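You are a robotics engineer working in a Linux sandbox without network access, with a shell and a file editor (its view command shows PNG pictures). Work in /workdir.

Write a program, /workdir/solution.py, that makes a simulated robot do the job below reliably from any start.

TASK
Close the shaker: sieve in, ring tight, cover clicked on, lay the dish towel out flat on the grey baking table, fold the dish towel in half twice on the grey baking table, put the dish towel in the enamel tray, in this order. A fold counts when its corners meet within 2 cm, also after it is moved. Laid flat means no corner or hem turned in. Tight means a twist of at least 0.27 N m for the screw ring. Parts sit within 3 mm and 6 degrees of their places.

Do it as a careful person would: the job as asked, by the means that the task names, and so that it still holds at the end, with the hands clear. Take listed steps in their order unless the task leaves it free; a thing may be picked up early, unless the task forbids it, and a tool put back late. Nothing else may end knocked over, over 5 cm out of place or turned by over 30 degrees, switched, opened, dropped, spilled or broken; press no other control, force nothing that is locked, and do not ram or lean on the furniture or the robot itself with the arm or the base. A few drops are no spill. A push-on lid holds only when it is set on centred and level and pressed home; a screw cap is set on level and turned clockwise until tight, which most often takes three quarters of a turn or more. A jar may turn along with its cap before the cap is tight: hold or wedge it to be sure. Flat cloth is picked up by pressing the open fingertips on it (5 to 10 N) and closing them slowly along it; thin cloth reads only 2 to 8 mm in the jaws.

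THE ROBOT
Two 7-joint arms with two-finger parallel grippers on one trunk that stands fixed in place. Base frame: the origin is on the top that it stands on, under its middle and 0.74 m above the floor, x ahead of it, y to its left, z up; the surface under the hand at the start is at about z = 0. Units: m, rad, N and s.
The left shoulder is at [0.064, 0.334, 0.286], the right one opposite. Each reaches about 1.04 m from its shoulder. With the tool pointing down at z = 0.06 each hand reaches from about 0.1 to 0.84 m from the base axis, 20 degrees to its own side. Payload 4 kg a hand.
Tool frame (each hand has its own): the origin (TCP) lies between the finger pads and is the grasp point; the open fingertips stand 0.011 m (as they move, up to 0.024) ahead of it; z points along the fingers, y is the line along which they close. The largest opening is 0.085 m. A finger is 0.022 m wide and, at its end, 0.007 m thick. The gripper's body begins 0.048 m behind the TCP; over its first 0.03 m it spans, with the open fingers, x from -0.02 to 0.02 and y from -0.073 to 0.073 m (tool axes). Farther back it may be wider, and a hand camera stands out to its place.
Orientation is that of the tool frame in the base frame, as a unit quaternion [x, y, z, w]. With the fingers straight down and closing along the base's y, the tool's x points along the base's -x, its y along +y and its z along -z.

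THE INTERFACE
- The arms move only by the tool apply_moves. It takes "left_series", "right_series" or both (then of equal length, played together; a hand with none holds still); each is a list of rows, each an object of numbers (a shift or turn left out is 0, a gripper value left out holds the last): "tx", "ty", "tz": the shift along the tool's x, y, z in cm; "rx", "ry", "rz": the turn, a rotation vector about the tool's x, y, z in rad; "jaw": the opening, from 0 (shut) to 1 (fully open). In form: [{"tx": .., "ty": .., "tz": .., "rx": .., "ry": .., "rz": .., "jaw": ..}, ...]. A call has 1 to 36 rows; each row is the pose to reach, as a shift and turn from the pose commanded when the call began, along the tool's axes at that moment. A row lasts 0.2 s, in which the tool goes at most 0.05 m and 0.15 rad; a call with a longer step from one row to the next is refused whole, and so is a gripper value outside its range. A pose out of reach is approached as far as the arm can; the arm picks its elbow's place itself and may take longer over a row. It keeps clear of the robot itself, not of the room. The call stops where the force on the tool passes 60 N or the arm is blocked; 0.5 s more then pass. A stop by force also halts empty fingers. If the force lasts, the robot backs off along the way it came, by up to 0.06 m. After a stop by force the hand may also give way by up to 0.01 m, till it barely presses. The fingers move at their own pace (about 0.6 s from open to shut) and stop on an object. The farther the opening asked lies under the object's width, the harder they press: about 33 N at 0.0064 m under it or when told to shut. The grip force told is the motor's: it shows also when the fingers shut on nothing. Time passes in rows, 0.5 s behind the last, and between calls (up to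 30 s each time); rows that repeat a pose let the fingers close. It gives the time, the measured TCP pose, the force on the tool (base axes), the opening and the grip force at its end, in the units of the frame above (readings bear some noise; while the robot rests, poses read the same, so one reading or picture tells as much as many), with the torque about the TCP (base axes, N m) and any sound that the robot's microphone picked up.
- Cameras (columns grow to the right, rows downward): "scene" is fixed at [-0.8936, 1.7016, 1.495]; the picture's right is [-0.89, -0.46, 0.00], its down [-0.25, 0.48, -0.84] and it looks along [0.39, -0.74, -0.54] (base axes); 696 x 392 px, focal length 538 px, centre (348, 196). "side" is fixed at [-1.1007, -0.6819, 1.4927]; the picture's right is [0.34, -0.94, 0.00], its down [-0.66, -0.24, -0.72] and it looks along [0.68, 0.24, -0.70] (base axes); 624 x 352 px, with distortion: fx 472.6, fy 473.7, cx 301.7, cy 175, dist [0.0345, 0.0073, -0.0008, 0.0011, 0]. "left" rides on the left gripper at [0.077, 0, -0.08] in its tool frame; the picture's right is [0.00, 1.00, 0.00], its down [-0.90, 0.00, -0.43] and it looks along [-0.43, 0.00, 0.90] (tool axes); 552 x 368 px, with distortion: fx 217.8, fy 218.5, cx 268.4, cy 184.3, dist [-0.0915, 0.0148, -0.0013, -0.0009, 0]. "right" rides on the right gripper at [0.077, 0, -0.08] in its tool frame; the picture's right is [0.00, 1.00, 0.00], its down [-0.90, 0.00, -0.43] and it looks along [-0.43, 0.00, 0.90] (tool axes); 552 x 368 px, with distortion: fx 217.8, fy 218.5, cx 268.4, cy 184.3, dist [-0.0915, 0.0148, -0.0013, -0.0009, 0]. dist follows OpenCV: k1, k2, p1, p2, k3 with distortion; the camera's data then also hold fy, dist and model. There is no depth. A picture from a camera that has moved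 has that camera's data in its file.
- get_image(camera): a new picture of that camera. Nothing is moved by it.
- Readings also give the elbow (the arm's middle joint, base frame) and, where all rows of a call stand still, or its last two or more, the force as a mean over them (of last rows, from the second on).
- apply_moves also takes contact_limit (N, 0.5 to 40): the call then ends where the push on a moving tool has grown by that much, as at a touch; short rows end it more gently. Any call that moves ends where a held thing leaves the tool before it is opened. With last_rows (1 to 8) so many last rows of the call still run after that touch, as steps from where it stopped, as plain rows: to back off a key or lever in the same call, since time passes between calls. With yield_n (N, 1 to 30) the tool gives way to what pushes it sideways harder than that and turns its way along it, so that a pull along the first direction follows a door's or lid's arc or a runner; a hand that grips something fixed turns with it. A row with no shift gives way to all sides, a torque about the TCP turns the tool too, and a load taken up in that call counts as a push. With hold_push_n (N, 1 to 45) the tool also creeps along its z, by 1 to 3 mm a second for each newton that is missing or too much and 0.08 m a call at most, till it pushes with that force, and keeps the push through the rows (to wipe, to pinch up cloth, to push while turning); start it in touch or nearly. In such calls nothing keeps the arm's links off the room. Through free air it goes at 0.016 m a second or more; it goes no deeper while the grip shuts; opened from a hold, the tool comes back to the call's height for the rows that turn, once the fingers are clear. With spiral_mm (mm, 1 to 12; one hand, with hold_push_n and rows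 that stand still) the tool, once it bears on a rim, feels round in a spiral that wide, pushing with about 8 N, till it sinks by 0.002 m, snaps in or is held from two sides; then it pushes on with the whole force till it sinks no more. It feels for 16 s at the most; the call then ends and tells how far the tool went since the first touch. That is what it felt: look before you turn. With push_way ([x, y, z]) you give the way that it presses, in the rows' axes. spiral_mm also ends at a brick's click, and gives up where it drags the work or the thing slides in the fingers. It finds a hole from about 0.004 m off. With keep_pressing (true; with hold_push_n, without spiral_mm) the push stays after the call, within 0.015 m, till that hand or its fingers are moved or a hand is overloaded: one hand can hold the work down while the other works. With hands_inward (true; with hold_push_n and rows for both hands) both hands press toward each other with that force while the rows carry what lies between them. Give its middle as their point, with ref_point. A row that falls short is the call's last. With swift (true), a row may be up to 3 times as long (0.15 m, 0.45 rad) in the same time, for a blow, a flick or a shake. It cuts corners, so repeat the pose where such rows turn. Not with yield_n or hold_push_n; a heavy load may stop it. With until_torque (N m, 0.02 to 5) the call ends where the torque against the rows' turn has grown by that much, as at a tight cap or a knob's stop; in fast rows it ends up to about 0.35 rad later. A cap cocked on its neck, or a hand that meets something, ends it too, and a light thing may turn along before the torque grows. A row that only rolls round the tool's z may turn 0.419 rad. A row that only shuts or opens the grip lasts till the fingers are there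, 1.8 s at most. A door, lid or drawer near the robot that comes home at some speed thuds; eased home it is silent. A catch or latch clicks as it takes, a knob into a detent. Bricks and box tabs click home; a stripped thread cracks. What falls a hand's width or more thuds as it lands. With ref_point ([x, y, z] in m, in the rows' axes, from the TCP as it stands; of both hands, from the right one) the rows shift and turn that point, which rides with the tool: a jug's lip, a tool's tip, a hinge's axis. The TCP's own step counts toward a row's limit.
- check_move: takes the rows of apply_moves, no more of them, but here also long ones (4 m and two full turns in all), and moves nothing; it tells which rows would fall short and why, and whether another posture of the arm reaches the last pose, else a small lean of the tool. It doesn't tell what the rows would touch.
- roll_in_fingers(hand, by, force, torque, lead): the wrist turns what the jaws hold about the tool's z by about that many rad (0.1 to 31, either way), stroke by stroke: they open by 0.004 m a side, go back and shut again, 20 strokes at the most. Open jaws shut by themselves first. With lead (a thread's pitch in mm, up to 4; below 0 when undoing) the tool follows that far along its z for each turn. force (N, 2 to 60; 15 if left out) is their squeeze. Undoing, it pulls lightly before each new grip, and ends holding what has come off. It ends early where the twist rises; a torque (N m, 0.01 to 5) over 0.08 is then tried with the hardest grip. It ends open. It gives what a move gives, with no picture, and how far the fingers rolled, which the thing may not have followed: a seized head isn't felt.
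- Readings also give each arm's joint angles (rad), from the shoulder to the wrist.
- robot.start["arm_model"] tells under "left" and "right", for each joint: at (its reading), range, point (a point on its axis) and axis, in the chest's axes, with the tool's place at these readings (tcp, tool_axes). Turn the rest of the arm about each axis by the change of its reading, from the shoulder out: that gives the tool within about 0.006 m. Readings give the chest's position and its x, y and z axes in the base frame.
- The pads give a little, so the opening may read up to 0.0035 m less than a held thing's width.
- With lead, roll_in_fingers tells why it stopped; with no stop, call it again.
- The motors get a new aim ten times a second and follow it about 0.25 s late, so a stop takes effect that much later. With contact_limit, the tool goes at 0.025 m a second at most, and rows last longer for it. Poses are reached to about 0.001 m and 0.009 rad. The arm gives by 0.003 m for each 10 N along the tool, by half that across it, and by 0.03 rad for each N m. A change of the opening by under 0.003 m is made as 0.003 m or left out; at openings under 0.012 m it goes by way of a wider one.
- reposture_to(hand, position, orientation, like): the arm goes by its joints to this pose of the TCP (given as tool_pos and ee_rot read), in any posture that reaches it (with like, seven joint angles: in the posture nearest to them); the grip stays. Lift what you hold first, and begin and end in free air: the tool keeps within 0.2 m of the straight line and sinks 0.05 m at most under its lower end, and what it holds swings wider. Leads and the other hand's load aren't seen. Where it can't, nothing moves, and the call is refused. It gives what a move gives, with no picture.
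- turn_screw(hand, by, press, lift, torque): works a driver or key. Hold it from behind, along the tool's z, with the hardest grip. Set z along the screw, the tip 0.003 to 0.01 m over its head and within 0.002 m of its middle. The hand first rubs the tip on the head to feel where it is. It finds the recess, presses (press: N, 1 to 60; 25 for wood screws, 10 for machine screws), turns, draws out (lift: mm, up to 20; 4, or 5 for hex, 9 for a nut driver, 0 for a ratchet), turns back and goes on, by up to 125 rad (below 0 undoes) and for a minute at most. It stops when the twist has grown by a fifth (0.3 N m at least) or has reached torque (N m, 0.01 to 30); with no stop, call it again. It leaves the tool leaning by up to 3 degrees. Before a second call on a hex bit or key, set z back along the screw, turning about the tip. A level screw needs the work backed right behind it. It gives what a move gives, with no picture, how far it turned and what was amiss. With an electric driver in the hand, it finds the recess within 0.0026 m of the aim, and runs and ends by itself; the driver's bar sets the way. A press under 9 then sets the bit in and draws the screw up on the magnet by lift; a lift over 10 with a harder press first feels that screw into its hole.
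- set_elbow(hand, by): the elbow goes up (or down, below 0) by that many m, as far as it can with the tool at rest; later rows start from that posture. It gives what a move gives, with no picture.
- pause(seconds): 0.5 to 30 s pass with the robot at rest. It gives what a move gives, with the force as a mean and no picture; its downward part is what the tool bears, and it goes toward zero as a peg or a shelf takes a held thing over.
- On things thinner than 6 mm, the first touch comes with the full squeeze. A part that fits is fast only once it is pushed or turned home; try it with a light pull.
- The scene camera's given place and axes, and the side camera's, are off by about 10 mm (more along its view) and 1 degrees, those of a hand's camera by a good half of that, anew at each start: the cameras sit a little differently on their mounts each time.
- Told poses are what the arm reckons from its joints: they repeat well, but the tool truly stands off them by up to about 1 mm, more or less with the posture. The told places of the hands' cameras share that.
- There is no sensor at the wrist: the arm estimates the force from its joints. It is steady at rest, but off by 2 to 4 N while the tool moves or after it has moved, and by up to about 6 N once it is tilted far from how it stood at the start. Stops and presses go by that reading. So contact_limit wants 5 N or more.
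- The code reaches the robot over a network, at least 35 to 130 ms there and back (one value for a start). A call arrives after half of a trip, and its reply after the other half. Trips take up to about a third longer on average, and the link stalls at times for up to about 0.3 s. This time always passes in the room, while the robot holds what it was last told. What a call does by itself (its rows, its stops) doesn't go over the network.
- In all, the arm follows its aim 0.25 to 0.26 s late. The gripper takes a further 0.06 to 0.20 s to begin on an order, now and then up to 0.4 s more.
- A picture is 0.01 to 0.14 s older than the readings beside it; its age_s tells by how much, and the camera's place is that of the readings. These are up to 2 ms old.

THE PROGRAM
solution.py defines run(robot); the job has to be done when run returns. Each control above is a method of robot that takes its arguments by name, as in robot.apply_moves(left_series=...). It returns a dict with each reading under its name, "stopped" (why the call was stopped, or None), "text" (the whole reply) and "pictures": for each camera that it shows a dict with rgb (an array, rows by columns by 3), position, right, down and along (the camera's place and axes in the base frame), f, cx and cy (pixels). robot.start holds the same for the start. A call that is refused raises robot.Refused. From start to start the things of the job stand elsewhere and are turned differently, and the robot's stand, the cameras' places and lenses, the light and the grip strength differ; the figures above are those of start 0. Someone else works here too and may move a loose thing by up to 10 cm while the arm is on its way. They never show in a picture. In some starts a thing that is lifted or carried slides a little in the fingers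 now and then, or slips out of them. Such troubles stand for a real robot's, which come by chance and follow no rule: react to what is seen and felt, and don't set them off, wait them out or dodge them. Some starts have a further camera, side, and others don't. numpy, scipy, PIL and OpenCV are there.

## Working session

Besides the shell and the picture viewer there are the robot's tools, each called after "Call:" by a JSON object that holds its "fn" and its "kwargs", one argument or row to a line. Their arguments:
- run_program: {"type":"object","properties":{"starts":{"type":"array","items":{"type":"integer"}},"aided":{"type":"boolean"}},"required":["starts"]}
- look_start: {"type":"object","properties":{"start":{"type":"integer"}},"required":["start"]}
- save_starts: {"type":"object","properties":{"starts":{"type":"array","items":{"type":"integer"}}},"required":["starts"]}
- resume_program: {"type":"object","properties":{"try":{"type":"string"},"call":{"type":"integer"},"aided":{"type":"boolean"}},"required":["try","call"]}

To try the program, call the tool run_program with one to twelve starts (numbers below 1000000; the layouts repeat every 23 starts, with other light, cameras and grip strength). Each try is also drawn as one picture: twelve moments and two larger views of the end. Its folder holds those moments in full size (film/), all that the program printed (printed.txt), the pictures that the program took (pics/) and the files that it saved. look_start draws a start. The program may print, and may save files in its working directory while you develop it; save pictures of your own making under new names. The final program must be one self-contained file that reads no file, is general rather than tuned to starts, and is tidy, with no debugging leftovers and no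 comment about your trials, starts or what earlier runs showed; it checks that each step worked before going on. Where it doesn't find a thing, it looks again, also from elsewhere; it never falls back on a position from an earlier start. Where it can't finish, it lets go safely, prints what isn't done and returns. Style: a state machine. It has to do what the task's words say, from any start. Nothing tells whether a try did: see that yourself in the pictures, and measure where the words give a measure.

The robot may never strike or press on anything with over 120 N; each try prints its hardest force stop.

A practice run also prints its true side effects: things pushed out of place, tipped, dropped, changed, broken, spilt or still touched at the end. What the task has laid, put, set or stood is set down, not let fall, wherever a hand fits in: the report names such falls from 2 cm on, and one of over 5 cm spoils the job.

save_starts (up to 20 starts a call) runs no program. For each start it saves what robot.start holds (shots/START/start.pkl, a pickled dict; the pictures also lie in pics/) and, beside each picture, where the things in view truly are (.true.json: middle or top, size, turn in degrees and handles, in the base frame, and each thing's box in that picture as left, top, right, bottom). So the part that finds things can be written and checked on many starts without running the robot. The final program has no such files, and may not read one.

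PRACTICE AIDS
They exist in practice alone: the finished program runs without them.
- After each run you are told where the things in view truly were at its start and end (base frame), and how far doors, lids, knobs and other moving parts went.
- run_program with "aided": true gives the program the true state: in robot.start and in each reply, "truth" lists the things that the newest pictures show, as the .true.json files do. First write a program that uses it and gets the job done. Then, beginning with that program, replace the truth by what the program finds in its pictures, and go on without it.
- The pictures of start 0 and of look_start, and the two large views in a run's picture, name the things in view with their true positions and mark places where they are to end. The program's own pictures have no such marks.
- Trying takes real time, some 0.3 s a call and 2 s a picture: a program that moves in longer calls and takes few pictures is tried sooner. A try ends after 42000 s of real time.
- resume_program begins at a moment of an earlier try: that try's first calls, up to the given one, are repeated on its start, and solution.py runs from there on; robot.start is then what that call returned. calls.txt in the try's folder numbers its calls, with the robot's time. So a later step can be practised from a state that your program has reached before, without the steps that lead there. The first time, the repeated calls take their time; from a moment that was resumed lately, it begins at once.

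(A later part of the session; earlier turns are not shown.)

```bash
cd /workdir; sed -n 298,338p src/f_towel.py; echo ------; cat src/a_base.py
```

```text
    def spread(self, ends, centre):
        """Lift the towel by the ends of a long hem and lay it out with the other side up."""
        tips = dict(zip(HANDS, sorted(ends, key=lambda end: -end.place[1])))
        way = np.sign(np.cross(centre - tips['right'].place, tips['left'].place - tips['right'].place)[2])
        turns = {h: wrapped(heading(vec(-way, -SIDE[h])) - heading(tips[h].out)) for h in HANDS}
        say('spread', way, turns)  # DEV
        self.pinch_tips(tips, turns)
        self.check_layers(dict.fromkeys(HANDS, THINNEST), 0.005)
        yaws = {h: yaw_of(self.arms.axes(h)) + turns[h] for h in HANDS}
        self.lay_out({h: down(yaws[h] + wrapped(-way * SIDE[h] * PI / 4 - yaws[h], PI)) for h in HANDS}, way, 0.26, 0.32)

    def lay_out(self, upright, way, widest, depth):
        """Let the towel hang between the hands, `depth` long, and lay it down along x, this way."""
        arms, start = self.arms, self.NEAR if way > 0 else self.FAR
        half = min(widest, norm((arms.place('left') - arms.place('right'))[:2]) / 2 - 0.01)

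        def both(run, z, aside=0.0, width=0):
            x = start + way * run
            lean = leaning(-X, np.interp(x, (0.3, 0.6, 0.7), (-0.15, 0.2 + 0.4 * z, 0.35 + 1.1 * z)))
            return {h: holding(vec(x, SIDE[h] * (half + aside), z), lean @ leaning(Y * SIDE[h], 0.5) @ upright[h], width)
                    for h in HANDS}

        arms.go({h: to(off_wall(at_height(arms.place(h), 0.1))) for h in HANDS}, both(0.2, 0.28), both(0.08, 0.37), both(0, 0.37), soft=3)
        self.check_hold(*HANDS)
        arms.go(both(0, 0.37, widest - half), step=0.003, contact_limit=6)
        half = (self.tip('left') - self.tip('right'))[1] / 2 - 0.003
        snap(self.eyes, 'taut', ['left'])  # DEV
        run = depth + 0.04
        arms.go(both(0, depth + 0.015), *[both(*step) for step in trailing(depth, run)], soft=3)
        self.check_hold(*HANDS)
        self.last_held = [self.tip(h) for h in HANDS]
        snap(self.eyes, 'laid')  # DEV
        arms.go({**both(run, 0.016, 0, 0.03), 'rows': 2})
        arms.leave(both(run, 0.07, 0.02, None))

    def in_place(self, corners):
        """Whether the towel lies such that both hands can work on it."""
        return (unit(corners[1] - corners[0])[1] > 0.97 and abs(corners[:, 1].mean()) < 0.06
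                and self.NEAR < corners[:, 0].min() and corners[:, 0].max() < self.FAR - 0.007)

    def square_up(self, corners):
------
"""Close a shaker, then lay out, fold and put away a dish towel, with two arms and their hand cameras."""
import collections
import contextlib
import itertools
import math
import os, pickle, time  # DEV

import cv2
import numpy as np
from scipy.interpolate import CubicHermiteSpline
from scipy.ndimage import gaussian_filter1d, minimum_filter1d
from scipy.optimize import least_squares
from scipy.spatial.transform import Rotation as Rot

PI = math.pi
X, Y, Z = np.eye(3)
HANDS = ('left', 'right')
SIDE = {'left': 1, 'right': -1}
OTHER = {'left': 'right', 'right': 'left'}
SHOULDER = {h: np.array([0.06, 0.33 * SIDE[h], 0.286]) for h in HANDS}
OPEN = 0.085                    # widest opening of the jaws
LOOK_DOWN = 0.44                # pitch of a hand whose camera looks straight down
WALL_X, WALL_Y = 0.73, -0.925
CUPBOARD_X, CUPBOARD_Z = 0.405, 0.745
_log = []  # DEV
def say(*a):  # DEV
    if not _log: _log.append(open('log.txt', 'a', buffering=1))  # DEV
    print(*[np.round(x * 1.0, 4).tolist() if isinstance(x, (np.ndarray, float)) else x for x in a], file=_log[0])  # DEV


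class Failed(Exception):
    """A step did not work out; the state machine decides what follows."""


class Parted(Failed):
    """A move ended because something that the fingers touched has left them."""


# ---------------------------------------------------------------- geometry

def vec(*values):
    return np.array(values, float)


def norm(v):
    return np.linalg.norm(v, axis=-1)


def unit(v):
    return np.asarray(v, float) / np.maximum(norm(v), 1e-12)[..., None]


def turned(rotvec):
    return Rot.from_rotvec(rotvec).as_matrix()


def at_height(p, z):
    return vec(p[0], p[1], z)


def heading(v):
    return math.atan2(v[1], v[0])


def wrapped(angle, period=2 * PI):
    return (angle + period / 2) % period - period / 2


def down(yaw, pitch=0.0):
    """Fingers down. At yaw pi the camera is on the +x side; pitch leans the fingers toward the camera."""
    return turned(Z * yaw) @ np.diag([-1.0, 1.0, -1.0]) @ turned(Y * pitch)


def inward(hand, pitch, swing=0.0):
    """Fingers leaning toward the other arm with the camera beneath; swing points them toward +x."""
    return down(PI + SIDE[hand] * (PI / 2 + swing), -pitch)


def tip_ahead(width):
    """How far the fingertips stand ahead of the TCP at an opening."""
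    return 0.011 + 0.013 * (1 - (width / OPEN) ** 2)


def to(position=None, axes=None, width=None):
    """One hand's part of a key pose; what is left out stays as it is."""
    return None if position is None else np.array(position, float), axes, width


def hand_spheres(position, axes, width):
    """Centres and radii of spheres that stand for the fingers, the gripper, its camera and the wrist."""
    tip, half = tip_ahead(width), width / 2
    finger = [(half + 0.0035, tip - 0.003, 0.003), (half + 0.005, tip - 0.016, 0.005),
              (half + 0.009, tip - 0.034, 0.008), (0.6 * half + 0.036, -0.06, 0.013)]
    balls = [(x * max(0.004, 0.011 - r), y * s, z, r) for y, z, r in finger for x in (-1, 1) for s in (-1, 1)]
    balls += [(0, 0, -0.075, 0.03), (0, 0, -0.11, 0.042), (0, 0, -0.2, 0.05), (0, 0, -0.31, 0.055),
              (0.077, 0, -0.085, 0.025), (0.06, 0, -0.17, 0.04)]
    balls = np.array(balls)
    return position + balls[:, :3] @ axes.T, balls[:, 3]


def room_clearance(position, axes):
    """Distance of a hand's body from the table, the walls and the cupboard."""
    centres, radii = hand_spheres(position, axes, 0.04)
    x, y, z = centres[-10:].T
    cupboard = np.hypot(np.maximum(CUPBOARD_X - x, 0), np.maximum(CUPBOARD_Z - z, 0))
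    return (np.min([cupboard, WALL_X - x, y - WALL_Y, z], axis=0) - radii[-10:]).min()


# ---------------------------------------------------------------- motion

class Chain:
    """Kinematics of one arm, used to choose plain elbow-up postures."""

    def __init__(self, start, hand):
        model, chest = start['arm_model'][hand], np.array(start['chest position'])
        self.at, self.range = np.array(model['at']), np.array(model['range'])
        self.points, self.axes = np.array(model['point']) + chest, unit(model['axis'])
        self.tcp = np.array(model['tcp']) + chest
        self.tool = Rot.from_matrix(np.array(model['tool_axes']).T).as_matrix()

    def forward(self, joints):
        axes, shift = np.eye(3), np.zeros(3)
        for point, step in zip(self.points, turned(self.axes * (joints - self.at)[:, None])):
            shift, axes = shift + axes @ (point - step @ point), axes @ step
        return axes @ self.tcp + shift, axes @ self.tool

    def posture(self, position, axes):
        def misfit(joints):
            p, r = self.forward(joints)
            return np.r_[(p - position) * 10, Rot.from_matrix(r.T @ axes).as_rotvec() * 3,
                         joints * [0, 0.002, 0.02, 0, 0.004, 0, 0.002]]

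        low, high = self.range[:, 0] + 0.05, self.range[:, 1] - 0.05
        low[5] = 0.05
        base = heading(position - self.points[0]) * self.axes[0][2]
        seeds = [np.clip([base, 0.5, 0, 1.6, 0, 1.0, roll], low + 0.01, high - 0.01) for roll in (0, 2, -2)]
        return min((least_squares(misfit, q, bounds=(low, high)) for q in seeds), key=lambda fit: fit.cost).x


class Arms:
    """Moves both hands through key poses given in the base frame, and keeps the newest readings."""

    def __init__(self, robot):
        self.robot, self.reading = robot, robot.start
        self.snapped = False    # whether the microphone has picked up a snap
        self.calls, self.truth = 0, robot.start.get('truth')  # DEV
        if 'arm_model' not in robot.start: robot.start['arm_model'] = pickle.load(open('/workdir/shots/0/start.pkl', 'rb'))['arm_model']; robot.start.setdefault('chest position', [0, 0, 0.2858])  # DEV
        self.chain = {h: Chain(robot.start, h) for h in HANDS}

    def place(self, hand):
        return np.array(self.reading[hand + '_tool_pos'])

    def axes(self, hand):
        return Rot.from_quat(self.reading[hand + '_ee_rot']).as_matrix()

    def width(self, hand):
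        return self.reading[hand + '_gripper_width']

    def force(self, hand):
        return np.array(self.reading[hand + '_force'])

    def call(self, control, **arguments):
        t0 = time.time(); self.calls += 1  # DEV
        try:
            reply = getattr(self.robot, control)(**arguments)
        except self.robot.Refused as refusal:
            say(self.calls, control, 'REFUSED', refusal)  # DEV
            raise Failed(f'{control} was refused: {refusal}') from None
        self.snapped |= any(line.startswith('heard:') and ('snap' in line or 'click' in line) for line in reply['text'].split('\n'))
        if 'left_tool_pos' in reply:
            self.reading = reply
            say(self.calls, control[:5], 't=%.1f(%d)' % (reply['time'], time.time() - t0), *['%s %s F%s w%.4f g%d' % (h[0], np.round(self.place(h), 4).tolist(), reply[h + '_force'], self.width(h), reply[h + '_gripper_force']) for h in HANDS if h + '_series' in arguments or arguments.get('hand') == h])  # DEV
            [say('    |', l[:200]) for l in reply['text'].split('\n') if not l.startswith(('time:', 'left_', 'right_', 'chest', 'left joints', 'right joints', 'stops so'))]  # DEV
        if control == 'check_move' and 'short' in reply['text']: say(self.calls, 'check', reply['text'][:150])  # DEV
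        if reply.get('truth'): self.truth = reply['truth']  # DEV
        return reply

    def series(self, hand, poses):
        """Rows for apply_moves that lead through these poses."""
        origin, frame = self.place(hand), self.axes(hand)
        rows = []
        for position, axes, width in poses:
            change = np.r_[frame.T @ (position - origin) * 100, Rot.from_matrix(frame.T @ axes).as_rotvec()]
            rows.append(dict(zip(('tx', 'ty', 'tz', 'rx', 'ry', 'rz'), change.tolist())))
            if width is not None:
                rows[-1]['jaw'] = float(np.clip(width / OPEN, 0, 1))
        return rows

    def path(self, keys, step, soft):
        """One pose per row and hand. Corners are rounded over `soft` rows, else the ends are eased."""
        hands = [h for h in HANDS if any(h in key for key in keys)]
        now = {h: (self.place(h), self.axes(h)) for h in hands}
        poses = {h: [] for h in hands}
        for index, key in enumerate(keys):
            legs, count = {}, key.get('rows', 1)
            for h in hands:
                (p, r), (q, s, width) = now[h], key.get(h, to())
                now[h] = q, s = p if q is None else q, r if s is None else s
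                legs[h] = p, r, q - p, Rot.from_matrix(r.T @ s).as_rotvec(), width
                count = max(count, math.ceil(max(norm(q - p) / step, norm(legs[h][3]) / 0.135)))
            shares = [1.0] * count
            if not soft and count >= 3 and index == len(keys) - 1:
                shares[-1:] = [0.7, 0.3]
            if not soft and count >= 3 and index == 0:
                shares[:1] = [0.3, 0.7]
            for u in np.cumsum(shares) / sum(shares):
                for h, (p, r, shift, turn, width) in legs.items():
                    poses[h].append((p + shift * u, r @ turned(turn * u), width))
        for h in hands if soft else ():
            padded = [(self.place(h), self.axes(h), None)] * (soft - 1) + poses[h] + poses[h][-1:] * (soft - 1)
            windows = [padded[i:i + soft] for i in range(len(padded) - soft + 1)]
            poses[h] = [(np.mean([p for p, _, _ in w], axis=0),
                         Rot.from_matrix([r for _, r, _ in w]).mean().as_matrix(), w[0][2]) for w in windows]
        return poses

    def go(self, *keys, step=0.046, soft=0, **options):
        """Move through key poses, each a dict of hand: to(...), with 'rows' for its least duration."""
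        poses = self.path(keys, step, soft)
        for h, rows in poses.items():
            least = min(0.008, room_clearance(self.place(h), self.axes(h)) - 0.002)
            if min(room_clearance(p, r) for p, r, _ in rows) < least:
                raise Failed(f'the {h} hand would come too near the furniture')
        count = len(next(iter(poses.values())))
        size = math.ceil(count / math.ceil(count / 36))
        for first in range(0, count, size):
            rows = {h + '_series': self.series(h, poses[h][first:first + size]) for h in poses}
            reply = self.call('apply_moves', **rows, **options)
            if 'out of reach' in reply['text']:
                raise Failed('a pose was out of reach')
            if reply['stopped'] and 'as was asked' not in reply['text']:
                raise (Parted if 'left the tool' in reply['text'] else Failed)(reply['stopped'])
            if reply['stopped']:
                break
        return reply

    def move(self, hand, *keys, **options):
        return self.go(*[{hand: key} for key in keys], **options)

    def grip(self, hand, width, rows=2):
        return self.go({hand: to(width=width), 'rows': rows})

    def leave(self, *keys, **options):
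        """Move with fingers that are not meant to keep what they touch."""
        for _ in range(3):
            with contextlib.suppress(Parted):
                return self.go(*keys, **options)
        return self.go(*keys, **options)

    def settle(self, hand, position, axes):
        """Take out what is left of the arm's following error."""
        if norm((self.place(hand) - position)[:2]) > 0.0005:
            self.go({hand: to(position, axes), 'rows': 2})

    def feel(self, hand, shift, limit=6):
        """Move slowly until the hand or its load touches something; tells whether it did."""
        return bool(self.move(hand, to(self.place(hand) + shift), step=0.004, contact_limit=limit)['stopped'])

    def reaches(self, hand, *keys):
        poses = self.path([{hand: key} for key in keys], 1.0, 0)[hand]
        if min(room_clearance(p, r) for p, r, _ in poses) < 0.008:
            return False
        poses = poses[::-1][::math.ceil(len(poses) / 12)][::-1] if len(poses) > 36 else poses
        return 'fall short' not in self.call('check_move', **{hand + '_series': self.series(hand, poses)})['text']

    def reposture(self, hand, position, axes):
        position = np.array(position, float)
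        self.call('reposture_to', hand=hand, position=position.tolist(),
                  orientation=Rot.from_matrix(axes).as_quat().tolist(),
                  like=self.chain[hand].posture(position, axes).tolist())

    def travel(self, hand, position, axes, width=None):
        """Go through free air: straight if the arm can, else by its joints."""
        if self.reaches(hand, to(position, axes, width)):
            self.move(hand, to(position, axes, width))
        else:
            self.reposture(hand, position, axes)
            if width is not None:
                self.grip(hand, width)
```

```bash
cd /workdir; cat src/e_sight.py; echo -----; diff /tmp/src_119/f_towel.py src/f_towel.py; diff /tmp/src_119/z_main.py src/z_main.py
```

```text
# ---------------------------------------------------------------- seeing the towel and the tray

LONG, SHORT = 0.49, 0.337       # the towel's sides
CHECK = 0.035                   # from one of its stripes to the next
Tip = collections.namedtuple('Tip', 'place out angle')
Corner = collections.namedtuple('Corner', 'tip height blunt lack')


def disc(radius):
    return cv2.getStructuringElement(cv2.MORPH_ELLIPSE, (2 * radius + 1,) * 2)


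def skew(corners):
    """How far a four-sided shape leans: the shift of its second end, toward the robot, against the first."""
    sides = np.roll(corners, -1, axis=0) - corners
    return (sides[0] - sides[2]) @ unit(sides[1] - sides[3]) / 2


def dye(view):
    """How much of the towel's red each pixel shows; wood and enamel, which are yellow too, show none."""
    return view.redness - np.maximum(view.yellowness, 0) * 0.8


class Plan:
    """Views joined into a map of a level plane, with a pixel to the millimetre (rows along x, columns along y)."""

    def __init__(self, views, centre, reach, solids=(), height=0.002):
        self.origin = vec(centre[0] - reach[0], centre[1] - reach[1], height)
        cells = np.moveaxis(np.mgrid[:int(2000 * reach[0]), :int(2000 * reach[1])], 0, -1)
        points = self.world(cells)
        self.dye, self.level, self.yellow, best = (np.zeros(cells.shape[:2], np.float32) for _ in range(4))
        for view in views:
            coarse = view.project(self.world(np.moveaxis(np.mgrid[1.5:len(cells):4, 1.5:cells.shape[1]:4], 0, -1)))
            pixels = cv2.resize(coarse.astype(np.float32), None, fx=4, fy=4)[:len(cells), :cells.shape[1]]
            pixels = np.pad(pixels, [(0, n - m) for n, m in zip(cells.shape, pixels.shape)], 'edge')
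            sharpness = (sample(view.clear(solids, 4), pixels) > 0.99) * (view.place[2] - height) / norm(points - view.place) ** 3
            better = sharpness > best
            for target, image in ((self.dye, dye(view)), (self.level, view.level), (self.yellow, view.yellowness)):
                target[better] = sample(image, pixels)[better]
            best = np.maximum(best, sharpness)
        self.seen = best > 0

    def world(self, cells):
        return self.origin + np.concatenate([cells * 0.001, np.zeros(np.shape(cells)[:-1] + (1,))], axis=-1)

    def at(self, image, points):
        return sample(image.astype(np.float32), (points - self.origin)[..., 1::-1] * 1000)

    def grain(self, points, way):
        """How well the checks round these points run along and across a direction, from -1 to 1."""
        smooth = cv2.GaussianBlur(self.dye, (0, 0), 1.5)
        slope = (cv2.Sobel(smooth, -1, 0, 1) + 1j * cv2.Sobel(smooth, -1, 1, 0)) * np.exp(-1j * heading(way))
        power = np.abs(slope) ** 2 * cv2.erode(self.seen.astype(np.uint8), disc(5))
        fit, misfit = (self.at(cv2.blur(power * wave(4 * np.angle(slope)), (36, 36)), points) for wave in (np.cos, np.sin))
        return fit / (np.hypot(fit, misfit) + 1e-3)

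    def section(self, place, across, inside):
        """Across a strip of the towel that begins at a place: the offsets of its middle and of the nearest pale stripe."""
        offsets, depths = np.arange(-0.2, 0.2, 0.0005), np.arange(0.008, 0.05, 0.001)
        points = place + offsets[:, None, None] * across + depths[:, None] * inside
        seen = self.at(self.seen, points)
        profile = (self.at(self.dye, points) * seen).sum(axis=1) / np.maximum(seen.sum(axis=1), 1)
        dyed, bell = offsets[profile > 0.12], np.cos(np.clip(offsets / CHECK, -1, 1) * PI / 2) ** 2
        if not len(dyed) or abs(np.ptp(dyed) - SHORT) > 0.03:
            raise Failed("the towel's width is not in view")
        say('WIDTH', mm(dyed[[0, -1]]))  # DEV
        return (dyed[0] + dyed[-1]) / 2, np.angle(-(profile * bell) @ np.exp(2j * PI * offsets / CHECK)) * CHECK / (2 * PI)

    def towel(self):
        """The cells that the towel covers: its checks, with the pale stripes between them closed."""
        dyed = self.dye > np.maximum(0.1, 0.45 * cv2.dilate(self.dye, disc(3)))
        dyed = cv2.morphologyEx(dyed.astype(np.uint8), cv2.MORPH_OPEN, np.ones((3, 3)))
        dyed &= cv2.dilate((self.dye > 0.45).astype(np.uint8), disc(16))
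        patches = blobs(cv2.morphologyEx(dyed, cv2.MORPH_CLOSE, disc(9)), 6000)
        if not patches:
            raise Failed('the towel is not in view')
        return patches[0]


class Outline:
    """The edge of the towel on a plan, as points in order round it."""

    def __init__(self, plan):
        self.plan, self.mask = plan, plan.towel()
        cells = max(cv2.findContours(self.mask.astype(np.uint8), cv2.RETR_EXTERNAL, cv2.CHAIN_APPROX_NONE)[0], key=len)
        self.area, cells = cv2.contourArea(cells) * 1e-6, cells[:, 0, ::-1]
        self.points = plan.world(cells) * [1, 1, 0]
        self.true = cv2.erode(plan.seen.astype(np.uint8), disc(4), borderValue=0)[tuple(cells.T)] > 0
        self.centre = plan.world(np.argwhere(self.mask).mean(axis=0)) * [1, 1, 0]

    def line(self, start, end):
        """The straight piece of edge near a stretch: a point on it, and its direction."""
        along = unit(end - start)
        offsets = self.points[self.true] - start
        near = (0 < offsets @ along) & (offsets @ along < norm(end - start)) & (np.abs(offsets @ np.cross(Z, along)) < 0.02)
        if near.sum() < 25:
            raise Failed("the towel's edge is not in view")
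        dx, dy, x, y = cv2.fitLine((offsets[near, :2] * 1000).astype(np.float32), cv2.DIST_L1, 0, 0.01, 0.01).ravel()
        return start + vec(x, y, 0) / 1000, vec(dx, dy, 0) * np.sign(vec(dx, dy, 0) @ along)

    def corner(self, tip, first, second, stretch):
        """Where the edges that leave a tip in about these directions meet, as judged from a stretch of them."""
        for _ in range(2):
            (p, first), (q, second) = (self.line(tip + way * stretch[0], tip + way * stretch[1]) for way in (first, second))
            if abs(first @ second) > 0.9:
                raise Failed('the towel has no corner there')
            tip = p + first * np.linalg.solve(np.c_[first[:2], -second[:2]], (q - p)[:2])[0]
        return tip

    def tips(self):
        """Where the outline comes to a point: the place, the way it points and its angle."""
        ring, found = gaussian_filter1d(self.points, 3, axis=0, mode='wrap'), []
        back, ahead = (unit(np.roll(ring, shift, axis=0) - ring) for shift in (26, -26))
        angles, out = np.arccos(np.clip((back * ahead).sum(axis=1), -1, 1)), -unit(back + ahead)
        convex = self.plan.at(self.mask, ring - out * 0.01) > self.plan.at(self.mask, ring + out * 0.01)
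        angles[~convex | ~minimum_filter1d(self.true, 21, mode='wrap')] = PI
        for i in np.flatnonzero((angles == minimum_filter1d(angles, 51, mode='wrap')) & (angles < 2.5)):
            found.append(Tip(self.points[i], out[i], angles[i]))
        return found

    def long_hem(self, usable, shunned):
        """The two tips that are likeliest to be the ends of an uncovered long hem; None if there are none.

        Tips near the shunned places are second choice.
        """
        found = []
        for first, second in itertools.combinations(filter(usable, self.tips()), 2):
            way, length = second.place - first.place, norm(second.place - first.place)
            if LONG - 0.075 < length < LONG + 0.025:
                line, inside = first.place + np.linspace(0.08, 0.92, 16)[:, None] * way, unit(np.cross(Z, way))
                inside *= np.sign(inside @ (self.centre - first.place))
                straight = self.plan.grain(line + inside * 0.028, way).mean()
                bare = 1 - self.plan.at(self.mask, line - inside * 0.02).mean()
                blunt = sum(max(0, tip.angle - 1.75) for tip in (first, second))
                score = straight + 0.5 * bare - blunt - 6 * abs(length - LONG)
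                dislike = 0.3 * sum(norm(tip.place - place) < 0.08 for tip in (first, second) for place in shunned)
                say('hem', first.place, second.place, 'len %.3f straight %.2f bare %.2f blunt %.2f -> %.2f - %.1f' % (length, straight, bare, blunt, score, dislike))  # DEV
                if score > 0.25:
                    found.append((score - dislike, [first, second]))
        return max(found, key=lambda hem: hem[0])[1] if found else None

    def corners(self, stretch):
        """The corners of a four-sided towel, anticlockwise, beginning with a long side that runs toward +y or +x."""
        centre, size, angle = cv2.minAreaRect((self.points[:, :2] * 1000).astype(np.float32))
        along = turned(Z * (math.radians(angle) + PI / 2 * (size[1] > size[0])))[:, 0]
        along *= np.sign(along @ (0.5, 1, 0))
        across = np.cross(Z, along)
        return np.array([self.corner((vec(*centre, 0) + along * a * max(size) / 2 + across * b * min(size) / 2) / 1000,
                                     -along * a, -across * b, stretch) for a, b in ((-1, -1), (1, -1), (1, 1), (-1, 1))])

    def bluntness(self, corners):
        return np.array([norm(self.points - corner).min() for corner in corners])

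    def rectangle(self, long, short, slack, stretch=(0.022, 0.11)):
        """The corners, if the towel is a straight-sided rectangle of this size within the slack; else None."""
        try:
            corners = self.corners(stretch)
        except Failed:
            return None
        sides = np.roll(corners, -1, axis=0) - corners
        points = self.points[self.true & (norm(self.points[:, None] - corners).min(axis=1) > 0.05)]
        bulge = np.abs(np.einsum('psk,sk->ps', points[:, None] - corners, unit(np.cross(Z, sides)))).min(axis=1).max()
        say('RECT', mm(corners[:, :2]), 'sides', mm(norm(sides)), 'bulge', mm(bulge), 'skew', mm(skew(corners)), 'blunt', mm(self.bluntness(corners)))  # DEV
        return corners if max(*np.abs(norm(sides) - (long, short) * 2), bulge, abs(skew(corners)) / 2) < slack else None

    def stripe_phase(self, start, end):
        """Where the stripes lie against the edge between two corners, as a complex number."""
        along, depths, phase = unit(end - start), np.arange(-0.02, 0.1, 0.0005), 0
        edge = start + np.arange(0.04, norm(end - start) - 0.04, 0.001)[:, None] * along
        dyed = self.plan.at(self.plan.dye, edge[:, None] + depths[:, None] * np.cross(Z, along))
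        for first in range(0, len(edge) - 70, 35):
            profile = dyed[first:first + 70].mean(axis=0)
            depth = depths - depths[np.argmax(profile > 0.2 * profile[depths > 0.03].mean())]
            phase += (profile * (np.abs(depth - 0.006 - CHECK) < CHECK)) @ np.exp(2j * PI * depth / CHECK)
        return phase

    def pale_hems(self, corners):
        """Whether the flat towel ends in a pale stripe along its first and along its last side; opposite hems differ."""
        phases = np.array([self.stripe_phase(*side) for side in zip(corners, np.roll(corners, -1, axis=0))])
        return (phases[[0, 3]] * phases[[2, 1]].conj()).imag > 0

    def middle(self, start, end):
        """The point of the edge halfway between two corners."""
        halfway = (start + end) / 2
        point, along = self.line(halfway - unit(end - start) * 0.07, halfway + unit(end - start) * 0.07)
        return point + along * ((halfway - point) @ along)


def cloth_near(view, corner, out, solids):
    """The cloth that a close view shows round a corner: how far each point lies ahead of it along `out`, and aside."""
    ahead, aside = np.mgrid[-0.06:0.03:0.0005, -0.06:0.06:0.0005]
    pixels = view.project(corner + Z * 0.001 + ahead[..., None] * out + aside[..., None] * np.cross(Z, out))
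    seen = sample(view.clear(solids), pixels) > 0.99
    near = cv2.dilate((sample(dye(view), pixels) > 0.4).astype(np.uint8), disc(24)) > 0
    warmth = sample(view.redness + view.yellowness, pixels)
    if (seen & ~near).any():
        warmth -= np.median(warmth[seen & ~near])
    cloth = (warmth > np.maximum(0.1, 0.4 * cv2.dilate(warmth, disc(3)))) & near & seen
    cloth = cv2.morphologyEx(cloth.astype(np.uint8), cv2.MORPH_OPEN, disc(2))
    for patch in blobs(cv2.morphologyEx(cloth, cv2.MORPH_CLOSE, disc(10))):
        return ahead[patch], aside[patch]
    raise Failed("the towel's corner is not in view")


def nose(ahead, aside):
    """How far the cloth reaches out at a corner, and how much it lacks there of filling a right angle."""
    reach = ahead.max()
    end = ahead > reach - 0.016
    return reach, ((ahead + aside)[end].max() + (ahead - aside)[end].max()) / 2 - reach


def outer_corners(view, corner, out, solids):
    """The corners of a stack that stick out farthest toward either side."""
    ahead, aside = cloth_near(view, corner, out, solids)
    picks = [np.argmax(ahead + slant * aside - (ahead < ahead.max() - 0.03)) for slant in (-0.42, 0.42)]
    return [corner + ahead[i] * out + aside[i] * np.cross(Z, out) for i in picks]


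def top_corner(view, corner, ways, pale):
    """The corner of a stack's top layer, by its checks. The ways lead inward from its long hem and from its short one."""
    depths, bands = np.arange(0.002, 0.002 + 2 * CHECK, 0.0005), np.arange(0.006, 0.054, 0.001)
    dyed = dye(view)
    for _ in range(3):
        shifts = []
        for way, other, stripe in zip(ways, ways[::-1], np.where(pale, 0.003, (0.024, 0.03))):
            checks = sample(dyed, view.project(corner + depths[:, None, None] * way + bands[:, None] * other))
            phases = -(np.hanning(len(depths)) * np.exp(2j * PI * (depths - stripe) / CHECK)) @ checks
            near, far = phases.reshape(2, -1).sum(axis=1)
            shifts.append((np.angle(near) + 0.75 * np.angle(near * far.conj())) * CHECK / (2 * PI))
        corner = corner + shifts @ ways
    return corner


class Tray:
    """The enamel tray, found as a rectangle of its size that is creamier than the table."""

    HALF, RIM = vec(0.155, 0.125), 0.028

    def __init__(self, views):
        plan, cell = Plan(views, (0.2, -0.62), (0.264, 0.3), height=self.RIM), 3
        cream = np.clip((cv2.blur(plan.yellow, (5, 5)) - np.percentile(plan.yellow[plan.seen], 40)) / 0.025 - 1, -1, 1)
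        votes = (cream * (plan.seen & ~cv2.dilate((plan.dye > 0.15).astype(np.uint8), disc(12)).astype(bool)))[::cell, ::cell]
        grid, fits = np.moveaxis(np.mgrid[-80:81, -80:81], 0, -1) * cell * 0.001, []
        for yaw in np.radians(np.arange(-90, 90, 2)):
            beyond = (np.abs(grid @ turned(Z * yaw)[:2, :2]) - self.HALF).max(axis=-1)
            band = (np.clip(-beyond / 0.002, -1, 1) * (np.abs(beyond) < 0.03)).astype(np.float32)
            score = cv2.filter2D(votes, -1, band, borderType=cv2.BORDER_CONSTANT) / np.abs(band).sum()
            fits.append((score.max(), yaw, np.array(np.unravel_index(score.argmax(), score.shape))))
        score, yaw, place = max(fits, key=lambda fit: fit[0])
        self.centre, self.axes = plan.world(place * cell) * [1, 1, 0], turned(Z * yaw)
        say('TRAY', self.centre, round(math.degrees(yaw)), float(score))  # DEV
        if score < 0.45:
            raise Failed('the tray is not in view')

    def beyond(self, points):
        """How far points lie outside the rim (below 0: inside)."""
        return (np.abs((points - self.centre) @ self.axes)[..., :2] - self.HALF).max(axis=-1)


def red_patch(view, solids=()):
    """Where the towel lies as one view shows it, as points of the table; None if it does not show."""
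    red = cv2.morphologyEx(((dye(view) > 0.45) * view.clear(solids)).astype(np.uint8), cv2.MORPH_OPEN, np.ones((2, 2)))
    for patch in blobs(cv2.morphologyEx(red, cv2.MORPH_CLOSE, disc(6)), 300)[:2]:
        points = view.on_plane(pixels_of(patch), 0.02) * [1, 1, 0]
        x, y, _ = np.median(points, axis=0)
        if -0.07 < x < WALL_X and WALL_Y < y < 0.47:
            return points
    return None
-----
43a44,49
> def inward_ways(corners, index):
>     """The ways from a rectangle's corner along its short side and along its long one."""
>     sides = corners[[index - 1, (index + 1) % 4]] - corners[index]
>     return unit(sides[np.argsort(norm(sides))])
> 
> 
164c170
<     def pinch(self, spots, width, push=7, clearance=0.004, step=0.0):
---
>     def pinch(self, spots, width, push=7, clearance=0.004, step=0.0, until=0.0):
167a174
>         The jaws close from `width` `until` that opening.
169c176
<         arms, widths = self.arms, [width] * 3 + list(np.arange(width - 0.01, 0.012, -0.01)) + [0]
---
>         arms, widths = self.arms, [width] * 3 + list(np.arange(width - 0.01, max(until + 0.004, 0.012), -0.01)) + [until]
410a418
>     until, wide, end, leans, lowest = 0.013, 0.052, vec(0.44, -0.03, 0), (0.45, 1.25), 0.041
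413,414c421,422
<     def grip_line(self, ends, insets, axes, width, clearance, thinnest):
<         """Pinch the towel up across a line, near both its ends; the right hand's jaws have to read more than `thinnest`."""
---
>     def grip_line(self, ends, insets, axes, width, clearance, until):
>         """Pinch the towel up across a line, near both its ends; from the opening `until` on, the jaws shut in the air."""
418,419c426,427
<         self.pinch(spots, width, 10, clearance)
<         clear_of_cloth = {h: to(arms.place(h) + Z * 0.0065) for h in HANDS}
---
>         self.pinch(spots, width, 10, clearance, until=until)
>         clear_of_cloth = {h: to(arms.place(h) + Z * 0.0055) for h in HANDS}
422c430
<         arms.leave(clear_of_cloth, {'rows': 1}, {**{h: to(width=0) for h in HANDS}, 'rows': 4})
---
>         arms.leave(clear_of_cloth, {**{h: to(width=0) for h in HANDS}, 'rows': 4})
429c437
<         self.check_layers({'left': THINNEST, 'right': thinnest}, 0.009)
---
>         self.check_layers(dict.fromkeys(HANDS, THINNEST), 0.009)
445c453,456
<         """Lift the gripped line, turn it, and lay the towel down along `way`, dragging it, till the line is at `end`."""
---
>         """Lift the gripped line, turn it, and lay the towel down along `way`, dragging it, till the line is at `end`.
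> 
>         The hands lean ahead by the first of `leans` as the hems touch down, and by the second in the end.
>         """
450c461
<         def both(place, z, share, turn=turn):
---
>         def both(place, z, lean, turn=turn):
452,453c463
<             return {h: holding(at_height(place + spin @ (held[h] - middle), z), leaning(way, lean * share) @ spin @ axes[h], 0)
<                     for h, lean in zip(HANDS, leans)}
---
>             return {h: holding(at_height(place + spin @ (held[h] - middle), z), leaning(way, lean) @ spin @ axes[h], 0) for h in HANDS}
457c467
<                 *[both(middle + (start - middle) * u, depth + 0.028, 0.2 * u, turn * u) for u in shares], soft=3)
---
>                 *[both(middle + (start - middle) * u, depth + 0.028, leans[0] * u, turn * u) for u in shares], soft=3)
460,461c470,471
<         steps = trailing(depth, run - 0.015) + [(run, lowest)]
<         arms.go(*[both(start + way * along, up, np.interp(along / (run - 0.015), (0.3, 1), (0.2, 1))) for along, up in steps], soft=3)
---
>         arms.go(*[both(start + way * along, max(up, lowest), np.interp(along / run, (0.3, 0.95), leans))
>                   for along, up in trailing(depth, run - 0.015) + [(run, 0)]], soft=3)
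464,483c474,476
< 
<     def slip_off(self, way, *hands):
<         """Open hands that have laid a crease down along `way`, and draw them back from it."""
<         self.arms.leave({**{h: holding(at_height(self.tip(h), 0.018), self.arms.axes(h), 0.025) for h in hands}, 'rows': 2})
<         self.arms.leave({h: holding(self.tip(h) + way * 0.035 + Z * 0.057, leaning(way, -0.3) @ self.arms.axes(h)) for h in hands})
< 
<     def draw_taut(self, way, inset=0.115, pull=0.03, push=6):
<         """The left fingers press on the hems while the right hand, which holds the crease, takes the slack out of all layers."""
<         arms, axes = self.arms, down(heading(way) - PI / 2)
<         spot = self.tip('right') - way * inset + axes[:, 0] * 0.005
<         self.slip_off(way, 'left')
<         self.approach({'left': holding(at_height(spot, 0.05), axes, 0)})
<         arms.leave({'left': holding(at_height(spot, 0.007), axes)})
<         arms.call('apply_moves', left_series=[{}] * 4, hold_push_n=push, keep_pressing=True)
<         snap(self.eyes, 'pressed', ['left'])  # DEV
<         with contextlib.suppress(Parted):
<             arms.move('right', to(arms.place('right') + way * pull), step=0.005)
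<         snap(self.eyes, 'taut', ['left'])  # DEV
<         self.slip_off(way, 'right')
<         arms.leave({'left': to(arms.place('left') + Z * 0.05)})
---
>         arms.leave({**{h: to(arms.place(h) + Z * 0.004, width=0.025) for h in HANDS}, 'rows': 2})
>         arms.leave({h: to(arms.place(h) - arms.axes(h)[:, 2] * 0.04) for h in HANDS},
>                    {h: holding(self.tip(h) + way * 0.05 + Z * 0.07, leaning(way, 0.3 - leans[1]) @ arms.axes(h)) for h in HANDS})
490,491c483
<         landing = Y * 0.0025    # the lower half loses twice as much as it is laid down
<         ends = {'left': outline.middle(*corners[:2]) - landing, 'right': outline.middle(*corners[2:]) - landing}
---
>         ends = {'left': outline.middle(*corners[:2]), 'right': outline.middle(*corners[2:])}
495c487
<         aslant = turned(Z * (0.2 if self.pale[0] == self.pale[1] else -0.2))
---
>         aslant = turned(Z * (0.165 if self.pale[0] == self.pale[1] else -0.11))
498,500c490,491
<         self.grip_line(ends, (0.017, 0.017), {h: aslant @ axes[h] for h in HANDS}, 0.046, 0.003, THINNEST)
<         self.fold(axes, LONG / 2 - 0.012, 0.1, vec(0.46, 0.13, 0), -heading(-back), Y, (0.6, 0.6), 0.013)
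<         self.slip_off(Y, *HANDS)
---
>         self.grip_line(ends, (0.017, 0.017), {h: aslant @ axes[h] for h in HANDS}, 0.046, 0.003, 0)
>         self.fold(axes, LONG / 2 - 0.012, 0.1, vec(0.46, 0.13, 0), -heading(-back), Y, (0.12, 0.6), 0.013)
503c494
<         """The long hems come together; the new crease ends up on the right."""
---
>         """The long hems come together; the four corners end up on the right, toward the robot."""
505,506c496,497
<         yaw, way = heading(ends['left'] - ends['right']), unit(vec(0.1, -1, 0))
<         ends = self.centred(ends, down(yaw), 0.052)
---
>         yaw, way = heading(ends['right'] - ends['left']), unit(vec(0.1, 1, 0))
>         ends = self.centred(ends, down(yaw), self.wide)
508,510c499,500
<         self.grip_line(ends, (0.017, 0.025), axes, 0.052, 0.006, FOUR_LAYERS)
<         self.fold(axes, SHORT / 2 - 0.015, 0.13, vec(0.44, -0.09, 0), wrapped(heading(way) - PI / 2 - yaw), way, (0.7, 0.9), 0.009)
<         self.draw_taut(way)
---
>         self.grip_line(ends, (0.017, 0.025), axes, self.wide, 0.006, self.until)
>         self.fold(axes, SHORT / 2 + 0.006 - self.wide / 2, 0.09, self.end, wrapped(heading(way) + PI / 2 - yaw), way, self.leans, self.lowest)
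514,515c504,505
<         corner, out, sides = corners[index], outward(corners)[index], corners[[index - 1, (index + 1) % 4]] - corners[index]
<         ways, axes = unit(sides[np.argsort(norm(sides))]), off_shoulder(hand, corner - out * 0.077) @ down(heading(out) + PI)
---
>         corner, out, ways = corners[index], outward(corners)[index], inward_ways(corners, index)
>         axes = off_shoulder(hand, corner - out * 0.077) @ down(heading(out) + PI)
524a515,524
>     def feel_top(self, hand, point, axes, inside):
>         """The height of the cloth under the shut fingertips; they come from inside, so that they turn no tip over."""
>         arms = self.arms
>         self.approach({hand: holding(point + inside * 0.025 + Z * 0.04, axes, 0)})
>         arms.leave({hand: holding(point + inside * 0.008 + Z * 0.01, axes)}, {hand: holding(point + Z * 0.007, axes)})
>         arms.call('apply_moves', **{hand + '_series': [{}] * 4}, hold_push_n=6)
>         top = self.tip(hand)
>         arms.leave({hand: to(arms.place(hand) + Z * 0.035)})
>         return top
> 
539,540c539,540
<         trail = tray.axes @ turned(Z * np.interp(heading(tray.axes[:, 0]), (-0.2, 0), (0.76, 0.65)))[:, 0]
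<         first, last = tip + back * 0.225, tray.centre - tray.axes @ (0.089, 0.056, 0) + trail * 0.2
---
>         trail = tray.axes @ turned(Z * np.interp(heading(tray.axes[:, 0]), (-0.2, 0), (0.86, 0.75)))[:, 0]
>         first, last = at_height(tip + back * 0.225, 0), tray.centre - tray.axes @ (0.062, 0.06, 0) + trail * 0.2
547c547
<         """Grip all layers at the corner where the creases meet, and tow the towel over the table into the tray."""
---
>         """Grip the four corners, so that they cannot part, and tow the towel over the table into the tray."""
549,554c549,554
<         tip, out = corners[index], outward(corners)[index]
<         axes = pinch_axes('right', tip, out, 0.3)
<         self.pinch({'right': (tip - out * 0.0255, axes, out)}, 0.065, 8, 0.008, step=0.0048)
<         self.check_layers({'right': FOUR_LAYERS + 0.0005}, 0.018)
<         keys = [holding(at_height(tip - out * 0.01, 0.021), axes, 0)]
<         points, ways = self.tow_path(tip, unit(corners[index - 2] - tip), tray)
---
>         out, (across, along) = outward(corners)[index], inward_ways(corners, index)
>         axes = down(heading(across))
>         self.pinch({'right': (corners[index] + along * 0.02 + across * 0.024, axes, -along)}, 0.056, 8, 0.008, step=0.0044)
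>         self.check_layers({'right': FOUR_LAYERS}, 0.018)
>         keys = [holding(at_height(self.tip('right') + out * 0.015, 0.021), axes, 0)]
>         points, ways = self.tow_path(self.tip('right') + out * 0.025, -out, tray)
182c182
<         gap = self.folding.corner_gap('left', self.corners, np.argmax(self.corners @ (1, 1, 0)))
---
>         gap = self.folding.corner_gap('left', self.corners, np.argmin(self.corners @ (1, 1, 0)))
196c196
<         gap = self.folding.corner_gap('right', corners, np.argmax(corners @ self.tray.axes @ (1, 1, 0)))
---
>         gap = self.folding.corner_gap('right', corners, np.argmin(corners @ self.tray.axes @ (1, 1, 0)))
```

```bash
cd /workdir; ls dev; ls /tmp | head -80; ls runs | awk -F_ '{print $1}' | uniq -c | awk '{printf "%s:%s ", $2, $1}'; ls runs/127_start205 | head -40; cat dev/t.py
```

```text
build.py
cfeat.py
cfeat2.py
cset.py
cshow.py
diff.py
dry.py
dry2.py
dry3.py
e_sight_air.py
f_towel_air.py
f_towel_v1.py
face.py
ff.py
first.py
fold_head.py
fold_tail.py
g.sh
gather.py
geo.py
hooks.py
l.sh
last.sh
layers.py
lib0.py
lib1.py
lib2.py
lint.py
load.py
mont.py
n
off.py
r.sh
second.py
seq.py
shear.py
spreads.py
stack.py
state_200.pkl
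state_201.pkl
state_202.pkl
state_203.pkl
state_204.pkl
state_205.pkl
state_206.pkl
state_207.pkl
state_208.pkl
state_209.pkl
state_210.pkl
state_211.pkl
state_3.pkl
state_6.pkl
sum.sh
sumrule.py
sv.py
t.py
t1.py
t_const.py
t_parts.py
t_parts2.py
t_plan.py
t_tips.py
top.py
tow.py
x.sh
a.py
bash_jobs.1000
bash_tool_6b7fbeb7-9ff1-4a31-8dba-6647b06e1bbe
c.py
dry
edge.py
final_112.py
h.py
heap.py
ik.py
k.py
line_io_timeout_responses
m.png
mkview.py
mm.py
p.py
p000map.png
r.py
s.py
src_067
src_068
src_075
src_078
src_086
src_093
src_095
src_100
src_101
src_111
src_112
src_113
src_114
src_118
src_119
src_122
st.py
st2.py
sym.py
t.py
t2.py
t3.py
t4.py
t5.py
t6.py
tc.py
tex.py
tw.py
w.py
003:1 004:1 005:4 006:2 007:2 008:1 009:1 010:1 011:1 012:1 013:1 014:1 015:1 016:1 017:1 018:1 019:1 020:1 021:1 022:1 023:1 024:1 025:1 026:1 027:1 028:8 029:2 030:1 031:1 032:1 033:2 034:2 035:2 036:1 037:1 038:1 039:1 040:1 041:1 042:1 043:1 044:1 045:1 046:1 047:2 048:2 049:2 050:1 051:1 052:1 053:1 054:1 055:1 056:1 057:2 058:1 059:1 060:1 061:1 062:1 063:1 064:1 065:1 066:1 067:3 068:3 069:1 070:1 071:1 072:1 073:1 074:1 075:1 076:1 077:1 078:1 079:1 080:1 081:1 082:1 083:1 084:1 085:1 086:1 087:1 088:1 089:1 090:1 091:1 092:1 093:1 094:1 095:1 096:1 097:1 098:1 099:1 100:6 101:12 102:1 103:1 104:1 105:1 106:1 107:1 108:1 109:1 110:1 111:12 112:12 113:12 114:1 115:1 116:1 117:1 118:12 119:12 120:1 121:1 122:1 123:1 124:1 125:1 126:1 127:1 calls.txt
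film
film.png
log.txt
p002l.pkl
p002l.png
p003map.png
p003r.pkl
p003r.png
p006l.pkl
p006l.png
p007r.pkl
p007r.png
p011l.pkl
p011lshut.png
p012r.pkl
p012rshut.png
p015l.pkl
p015lclosed.png
p016r.pkl
p016rclosed.png
p018r.pkl
p018rapex.png
pics
printed.txt
solution.py
def run(robot):
    job=restore(robot,'113_start205'); job.folding.pale=np.array([False,True])
    job.stop=('take out','inspect','untangle','second fold x')
    job.states['second fold']=job.states['second fold']._replace(on_failure='inspect')
    job.run('inspect half')
```

```bash
cd /workdir; grep -n "def \|\"\"\"" dev/f_towel_v1.py | sed -n 1,120p; for r in 030 040 045 050 055 060 065 070 080 090; do f=$(ls -d runs/${r}_* | head -1); echo "== $f"; grep -A3 "def second_fold\|def fold" $f/solution.py | grep -v "^--" | cut -c1-170 | head -12; done
```

```text
5:def touching(point, axes, width, clearance):
6:    """Where the TCP stands when the lowest corners of the pads are just over a point of the table."""
10:def leaned(axes, angle):
11:    """A hand's axes with the fingers leaning further toward +x."""
15:def pinch_axes(hand, point, way=None):
16:    """A hand's axes for a pinch at a point of the table, closing along `way` if the arm reaches there upright."""
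26:    """Untangles, spreads and folds the towel on the free part of the table in front of both arms."""
32:    def __init__(self, arms, eyes):
38:    def take_posture(self):
42:    def outline(self, *hands):
47:    def clear(self, tip):
48:        """Whether the fingers have room round a tip."""
51:    def survey(self):
52:        """Look down on the working area with both cameras."""
56:    def find(self):
57:        """Points of the towel, wherever it lies."""
68:    def check_hold(self, *hands):
73:    def shake(self, hands, stroke):
77:    def pinch(self, spots, width, push=7, clearance=0.003, before=()):
78:        """Pinch the cloth up from the table; spots gives a point and the hand's axes for each hand."""
86:    def pinch_tips(self, tips):
93:    def take_edge(self):
94:        """Grip the towel anywhere at its edge; tells with which hand."""
109:    def drag(self, hand):
110:        """Let the towel hang from one hand and draw it out across the table; gives the tip that trails behind."""
113:        def pose(y, z, pitch):
128:    def untangle(self):
129:        """Hand over hand until two corners are held that lie far apart, then lay the towel out by them."""
145:    def spread(self, ends):
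146:        """Lift the towel by the ends of a long hem and lay it out anew."""
150:    def lay_out(self):
151:        """Let the towel hang taut between the hands, lay it down toward the robot and brush the held corners flat."""
155:        def both(x, z, lean, aside=0.0):
== runs/030_start8
== runs/040_start0
def fold(arms,eyes,length,start,turn,way,tag,lean=0.0,drag=0.07):
    held={h:(arms.place(h)+arms.axes(h)[:,2]*tip_ahead(0),arms.axes(h)) for h in HANDS}; mid=at_height(sum(p for p,_ in held.values())/2,0); R=turned(Z*turn)
    def both(p,z,R=R,width=0,a=0):
        L=turned(np.cross(Z,way)*a*lean)
== runs/045_start0
def fold(arms,eyes,length,start,turn,way,tag,lean=0.0,drag=0.05):
    held={h:(arms.place(h)+arms.axes(h)[:,2]*tip_ahead(0),arms.axes(h)) for h in HANDS}; mid=at_height(sum(p for p,_ in held.values())/2,0); R=turned(Z*turn)
    def both(p,z,R=R,width=0,a=0,back=0):
        L=turned(np.cross(Z,way)*a*lean)
def fold1(arms,eyes):
    c=peek(eyes); c[:,2]=0; c[3]=c[0]+c[2]-c[1]
    far,near=(c[0]+c[1])/2,(c[2]+c[3])/2; u=unit(far-near); a=heading(u); w=0.046
    spots={'left':(far-u*0.020,down(a+PI,0.05)),'right':(near+u*0.016,down(a+PI,0))}
def fold2(arms,eyes,land=-100,lean=0.75,end=(0.42,-0.06,0)):
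    c=peek(eyes); c[:,2]=0
    u=unit(c[0]-c[3]) if abs(norm(c[0]-c[3])-SHORT)<0.004 else unit(c[1]-c[2]); v=np.cross(Z,u); mid=c[1]-u*(SHORT/2+0.002)+u*((c[0]-c[1])@u)/2; hem=mid+v*max(0,(c[0]-c[1
    spots={'right':(hem+v*0.014,down(a+0.5*PI)),'left':(crease-v*0.018,down(a+0.5*PI))}
== runs/050_start3
== runs/055_start3
== runs/060_start6
    def fold(self, depth, end, turn, way, lean):
        """Lift the gripped line, turn it, and lay the towel down along `way` so that the line comes to `end`."""
        arms, run = self.arms, depth + 0.085
        held = {h: (arms.place(h) + arms.axes(h)[:, 2] * tip_ahead(0), arms.axes(h)) for h in HANDS}
    def second_fold(self, outline, corners):
        """The long hems come together; the crease ends up on the right."""
        ends = dict(zip(HANDS, sorted((outline.middle(*corners[:2]), outline.middle(*corners[2:])), key=lambda end: -end[1])))
        yaw, way = heading(ends['left'] - ends['right']), unit(vec(0.1, -1, 0))
    def second_fold(self):
        self.folding.second_fold(self.outline, self.corners)
        return 'find tray'

== runs/065_start6
    def fold(self, depth, end, turn, way, lean):
        """Lift the gripped line, turn it, and lay the towel down along `way` so that the line comes to `end`."""
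        arms, run = self.arms, depth + 0.085
        held = {h: (arms.place(h) + arms.axes(h)[:, 2] * tip_ahead(0), arms.axes(h)) for h in HANDS}
    def second_fold(self, outline, corners):
        """The long hems come together; the crease ends up on the right."""
        ends = dict(zip(HANDS, sorted((outline.middle(*corners[:2]), outline.middle(*corners[2:])), key=lambda end: -end[1])))
        yaw, way = heading(ends['left'] - ends['right']), unit(vec(0.1, -1, 0))
    def second_fold(self):
        self.folding.second_fold(self.outline, self.corners)
        return 'find tray'

== runs/070_start4
    def fold(self, depth, end, turn, way, lean):
        """Lift the gripped line, turn it, and lay the towel down along `way` so that the line comes to `end`."""
        arms, run = self.arms, depth + 0.085
        held = {h: (arms.place(h) + arms.axes(h)[:, 2] * tip_ahead(0), arms.axes(h)) for h in HANDS}
    def second_fold(self, outline, corners):
        """The long hems come together, with the crease on the right. The far half, which lands on top, needs less cloth."""
        left, right = sorted((outline.middle(*corners[:2]), outline.middle(*corners[2:])), key=lambda end: -end[1])
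        ends = {'left': left + X * 0.001, 'right': right + X * 0.005}
    def second_fold(self):
        self.folding.second_fold(self.outline, self.corners)
        return 'find tray'

== runs/080_start4
    def fold(self, depth, end, turn, way, leans, lowest):
        """Lift the gripped line, turn it, and lay the towel down along `way` so that the line comes to `end`."""
        arms, run, held = self.arms, depth + 0.1, self.fingertips()
        middle, start = sum(point for point, _ in held.values()) / 2, end - way * run
    def second_fold(self, outline, corners):
        """The long hems come together, with the crease on the right. The outer fingers scoop up the edges of both layers."""
        left, right = sorted((outline.middle(*corners[:2]), outline.middle(*corners[2:])), key=lambda end: -end[1])
        ends = {'left': left, 'right': right}
    def second_fold(self):
        self.folding.second_fold(self.outline, self.corners)
        return 'find tray'

== runs/090_start4
    def fold(self, depth, end, turn, way, leans, lowest):
        """Lift the gripped line, turn it, and lay the towel down along `way` so that the line comes to `end`."""
        arms, run = self.arms, depth + 0.1
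        held = {h: (arms.place(h) + arms.axes(h)[:, 2] * tip_ahead(0), arms.axes(h)) for h in HANDS}
    def second_fold(self, outline, corners):
        """The long hems come together; the new crease ends up on the right."""
        ends = dict(zip(HANDS, sorted((outline.middle(*corners[:2]), outline.middle(*corners[2:])), key=lambda end: -end[1])))
        yaw, way = heading(ends['left'] - ends['right']), unit(vec(0.1, -1, 0))
    def second_fold(self):
        self.folding.second_fold(self.outline, self.corners)
        return 'find tray'
```

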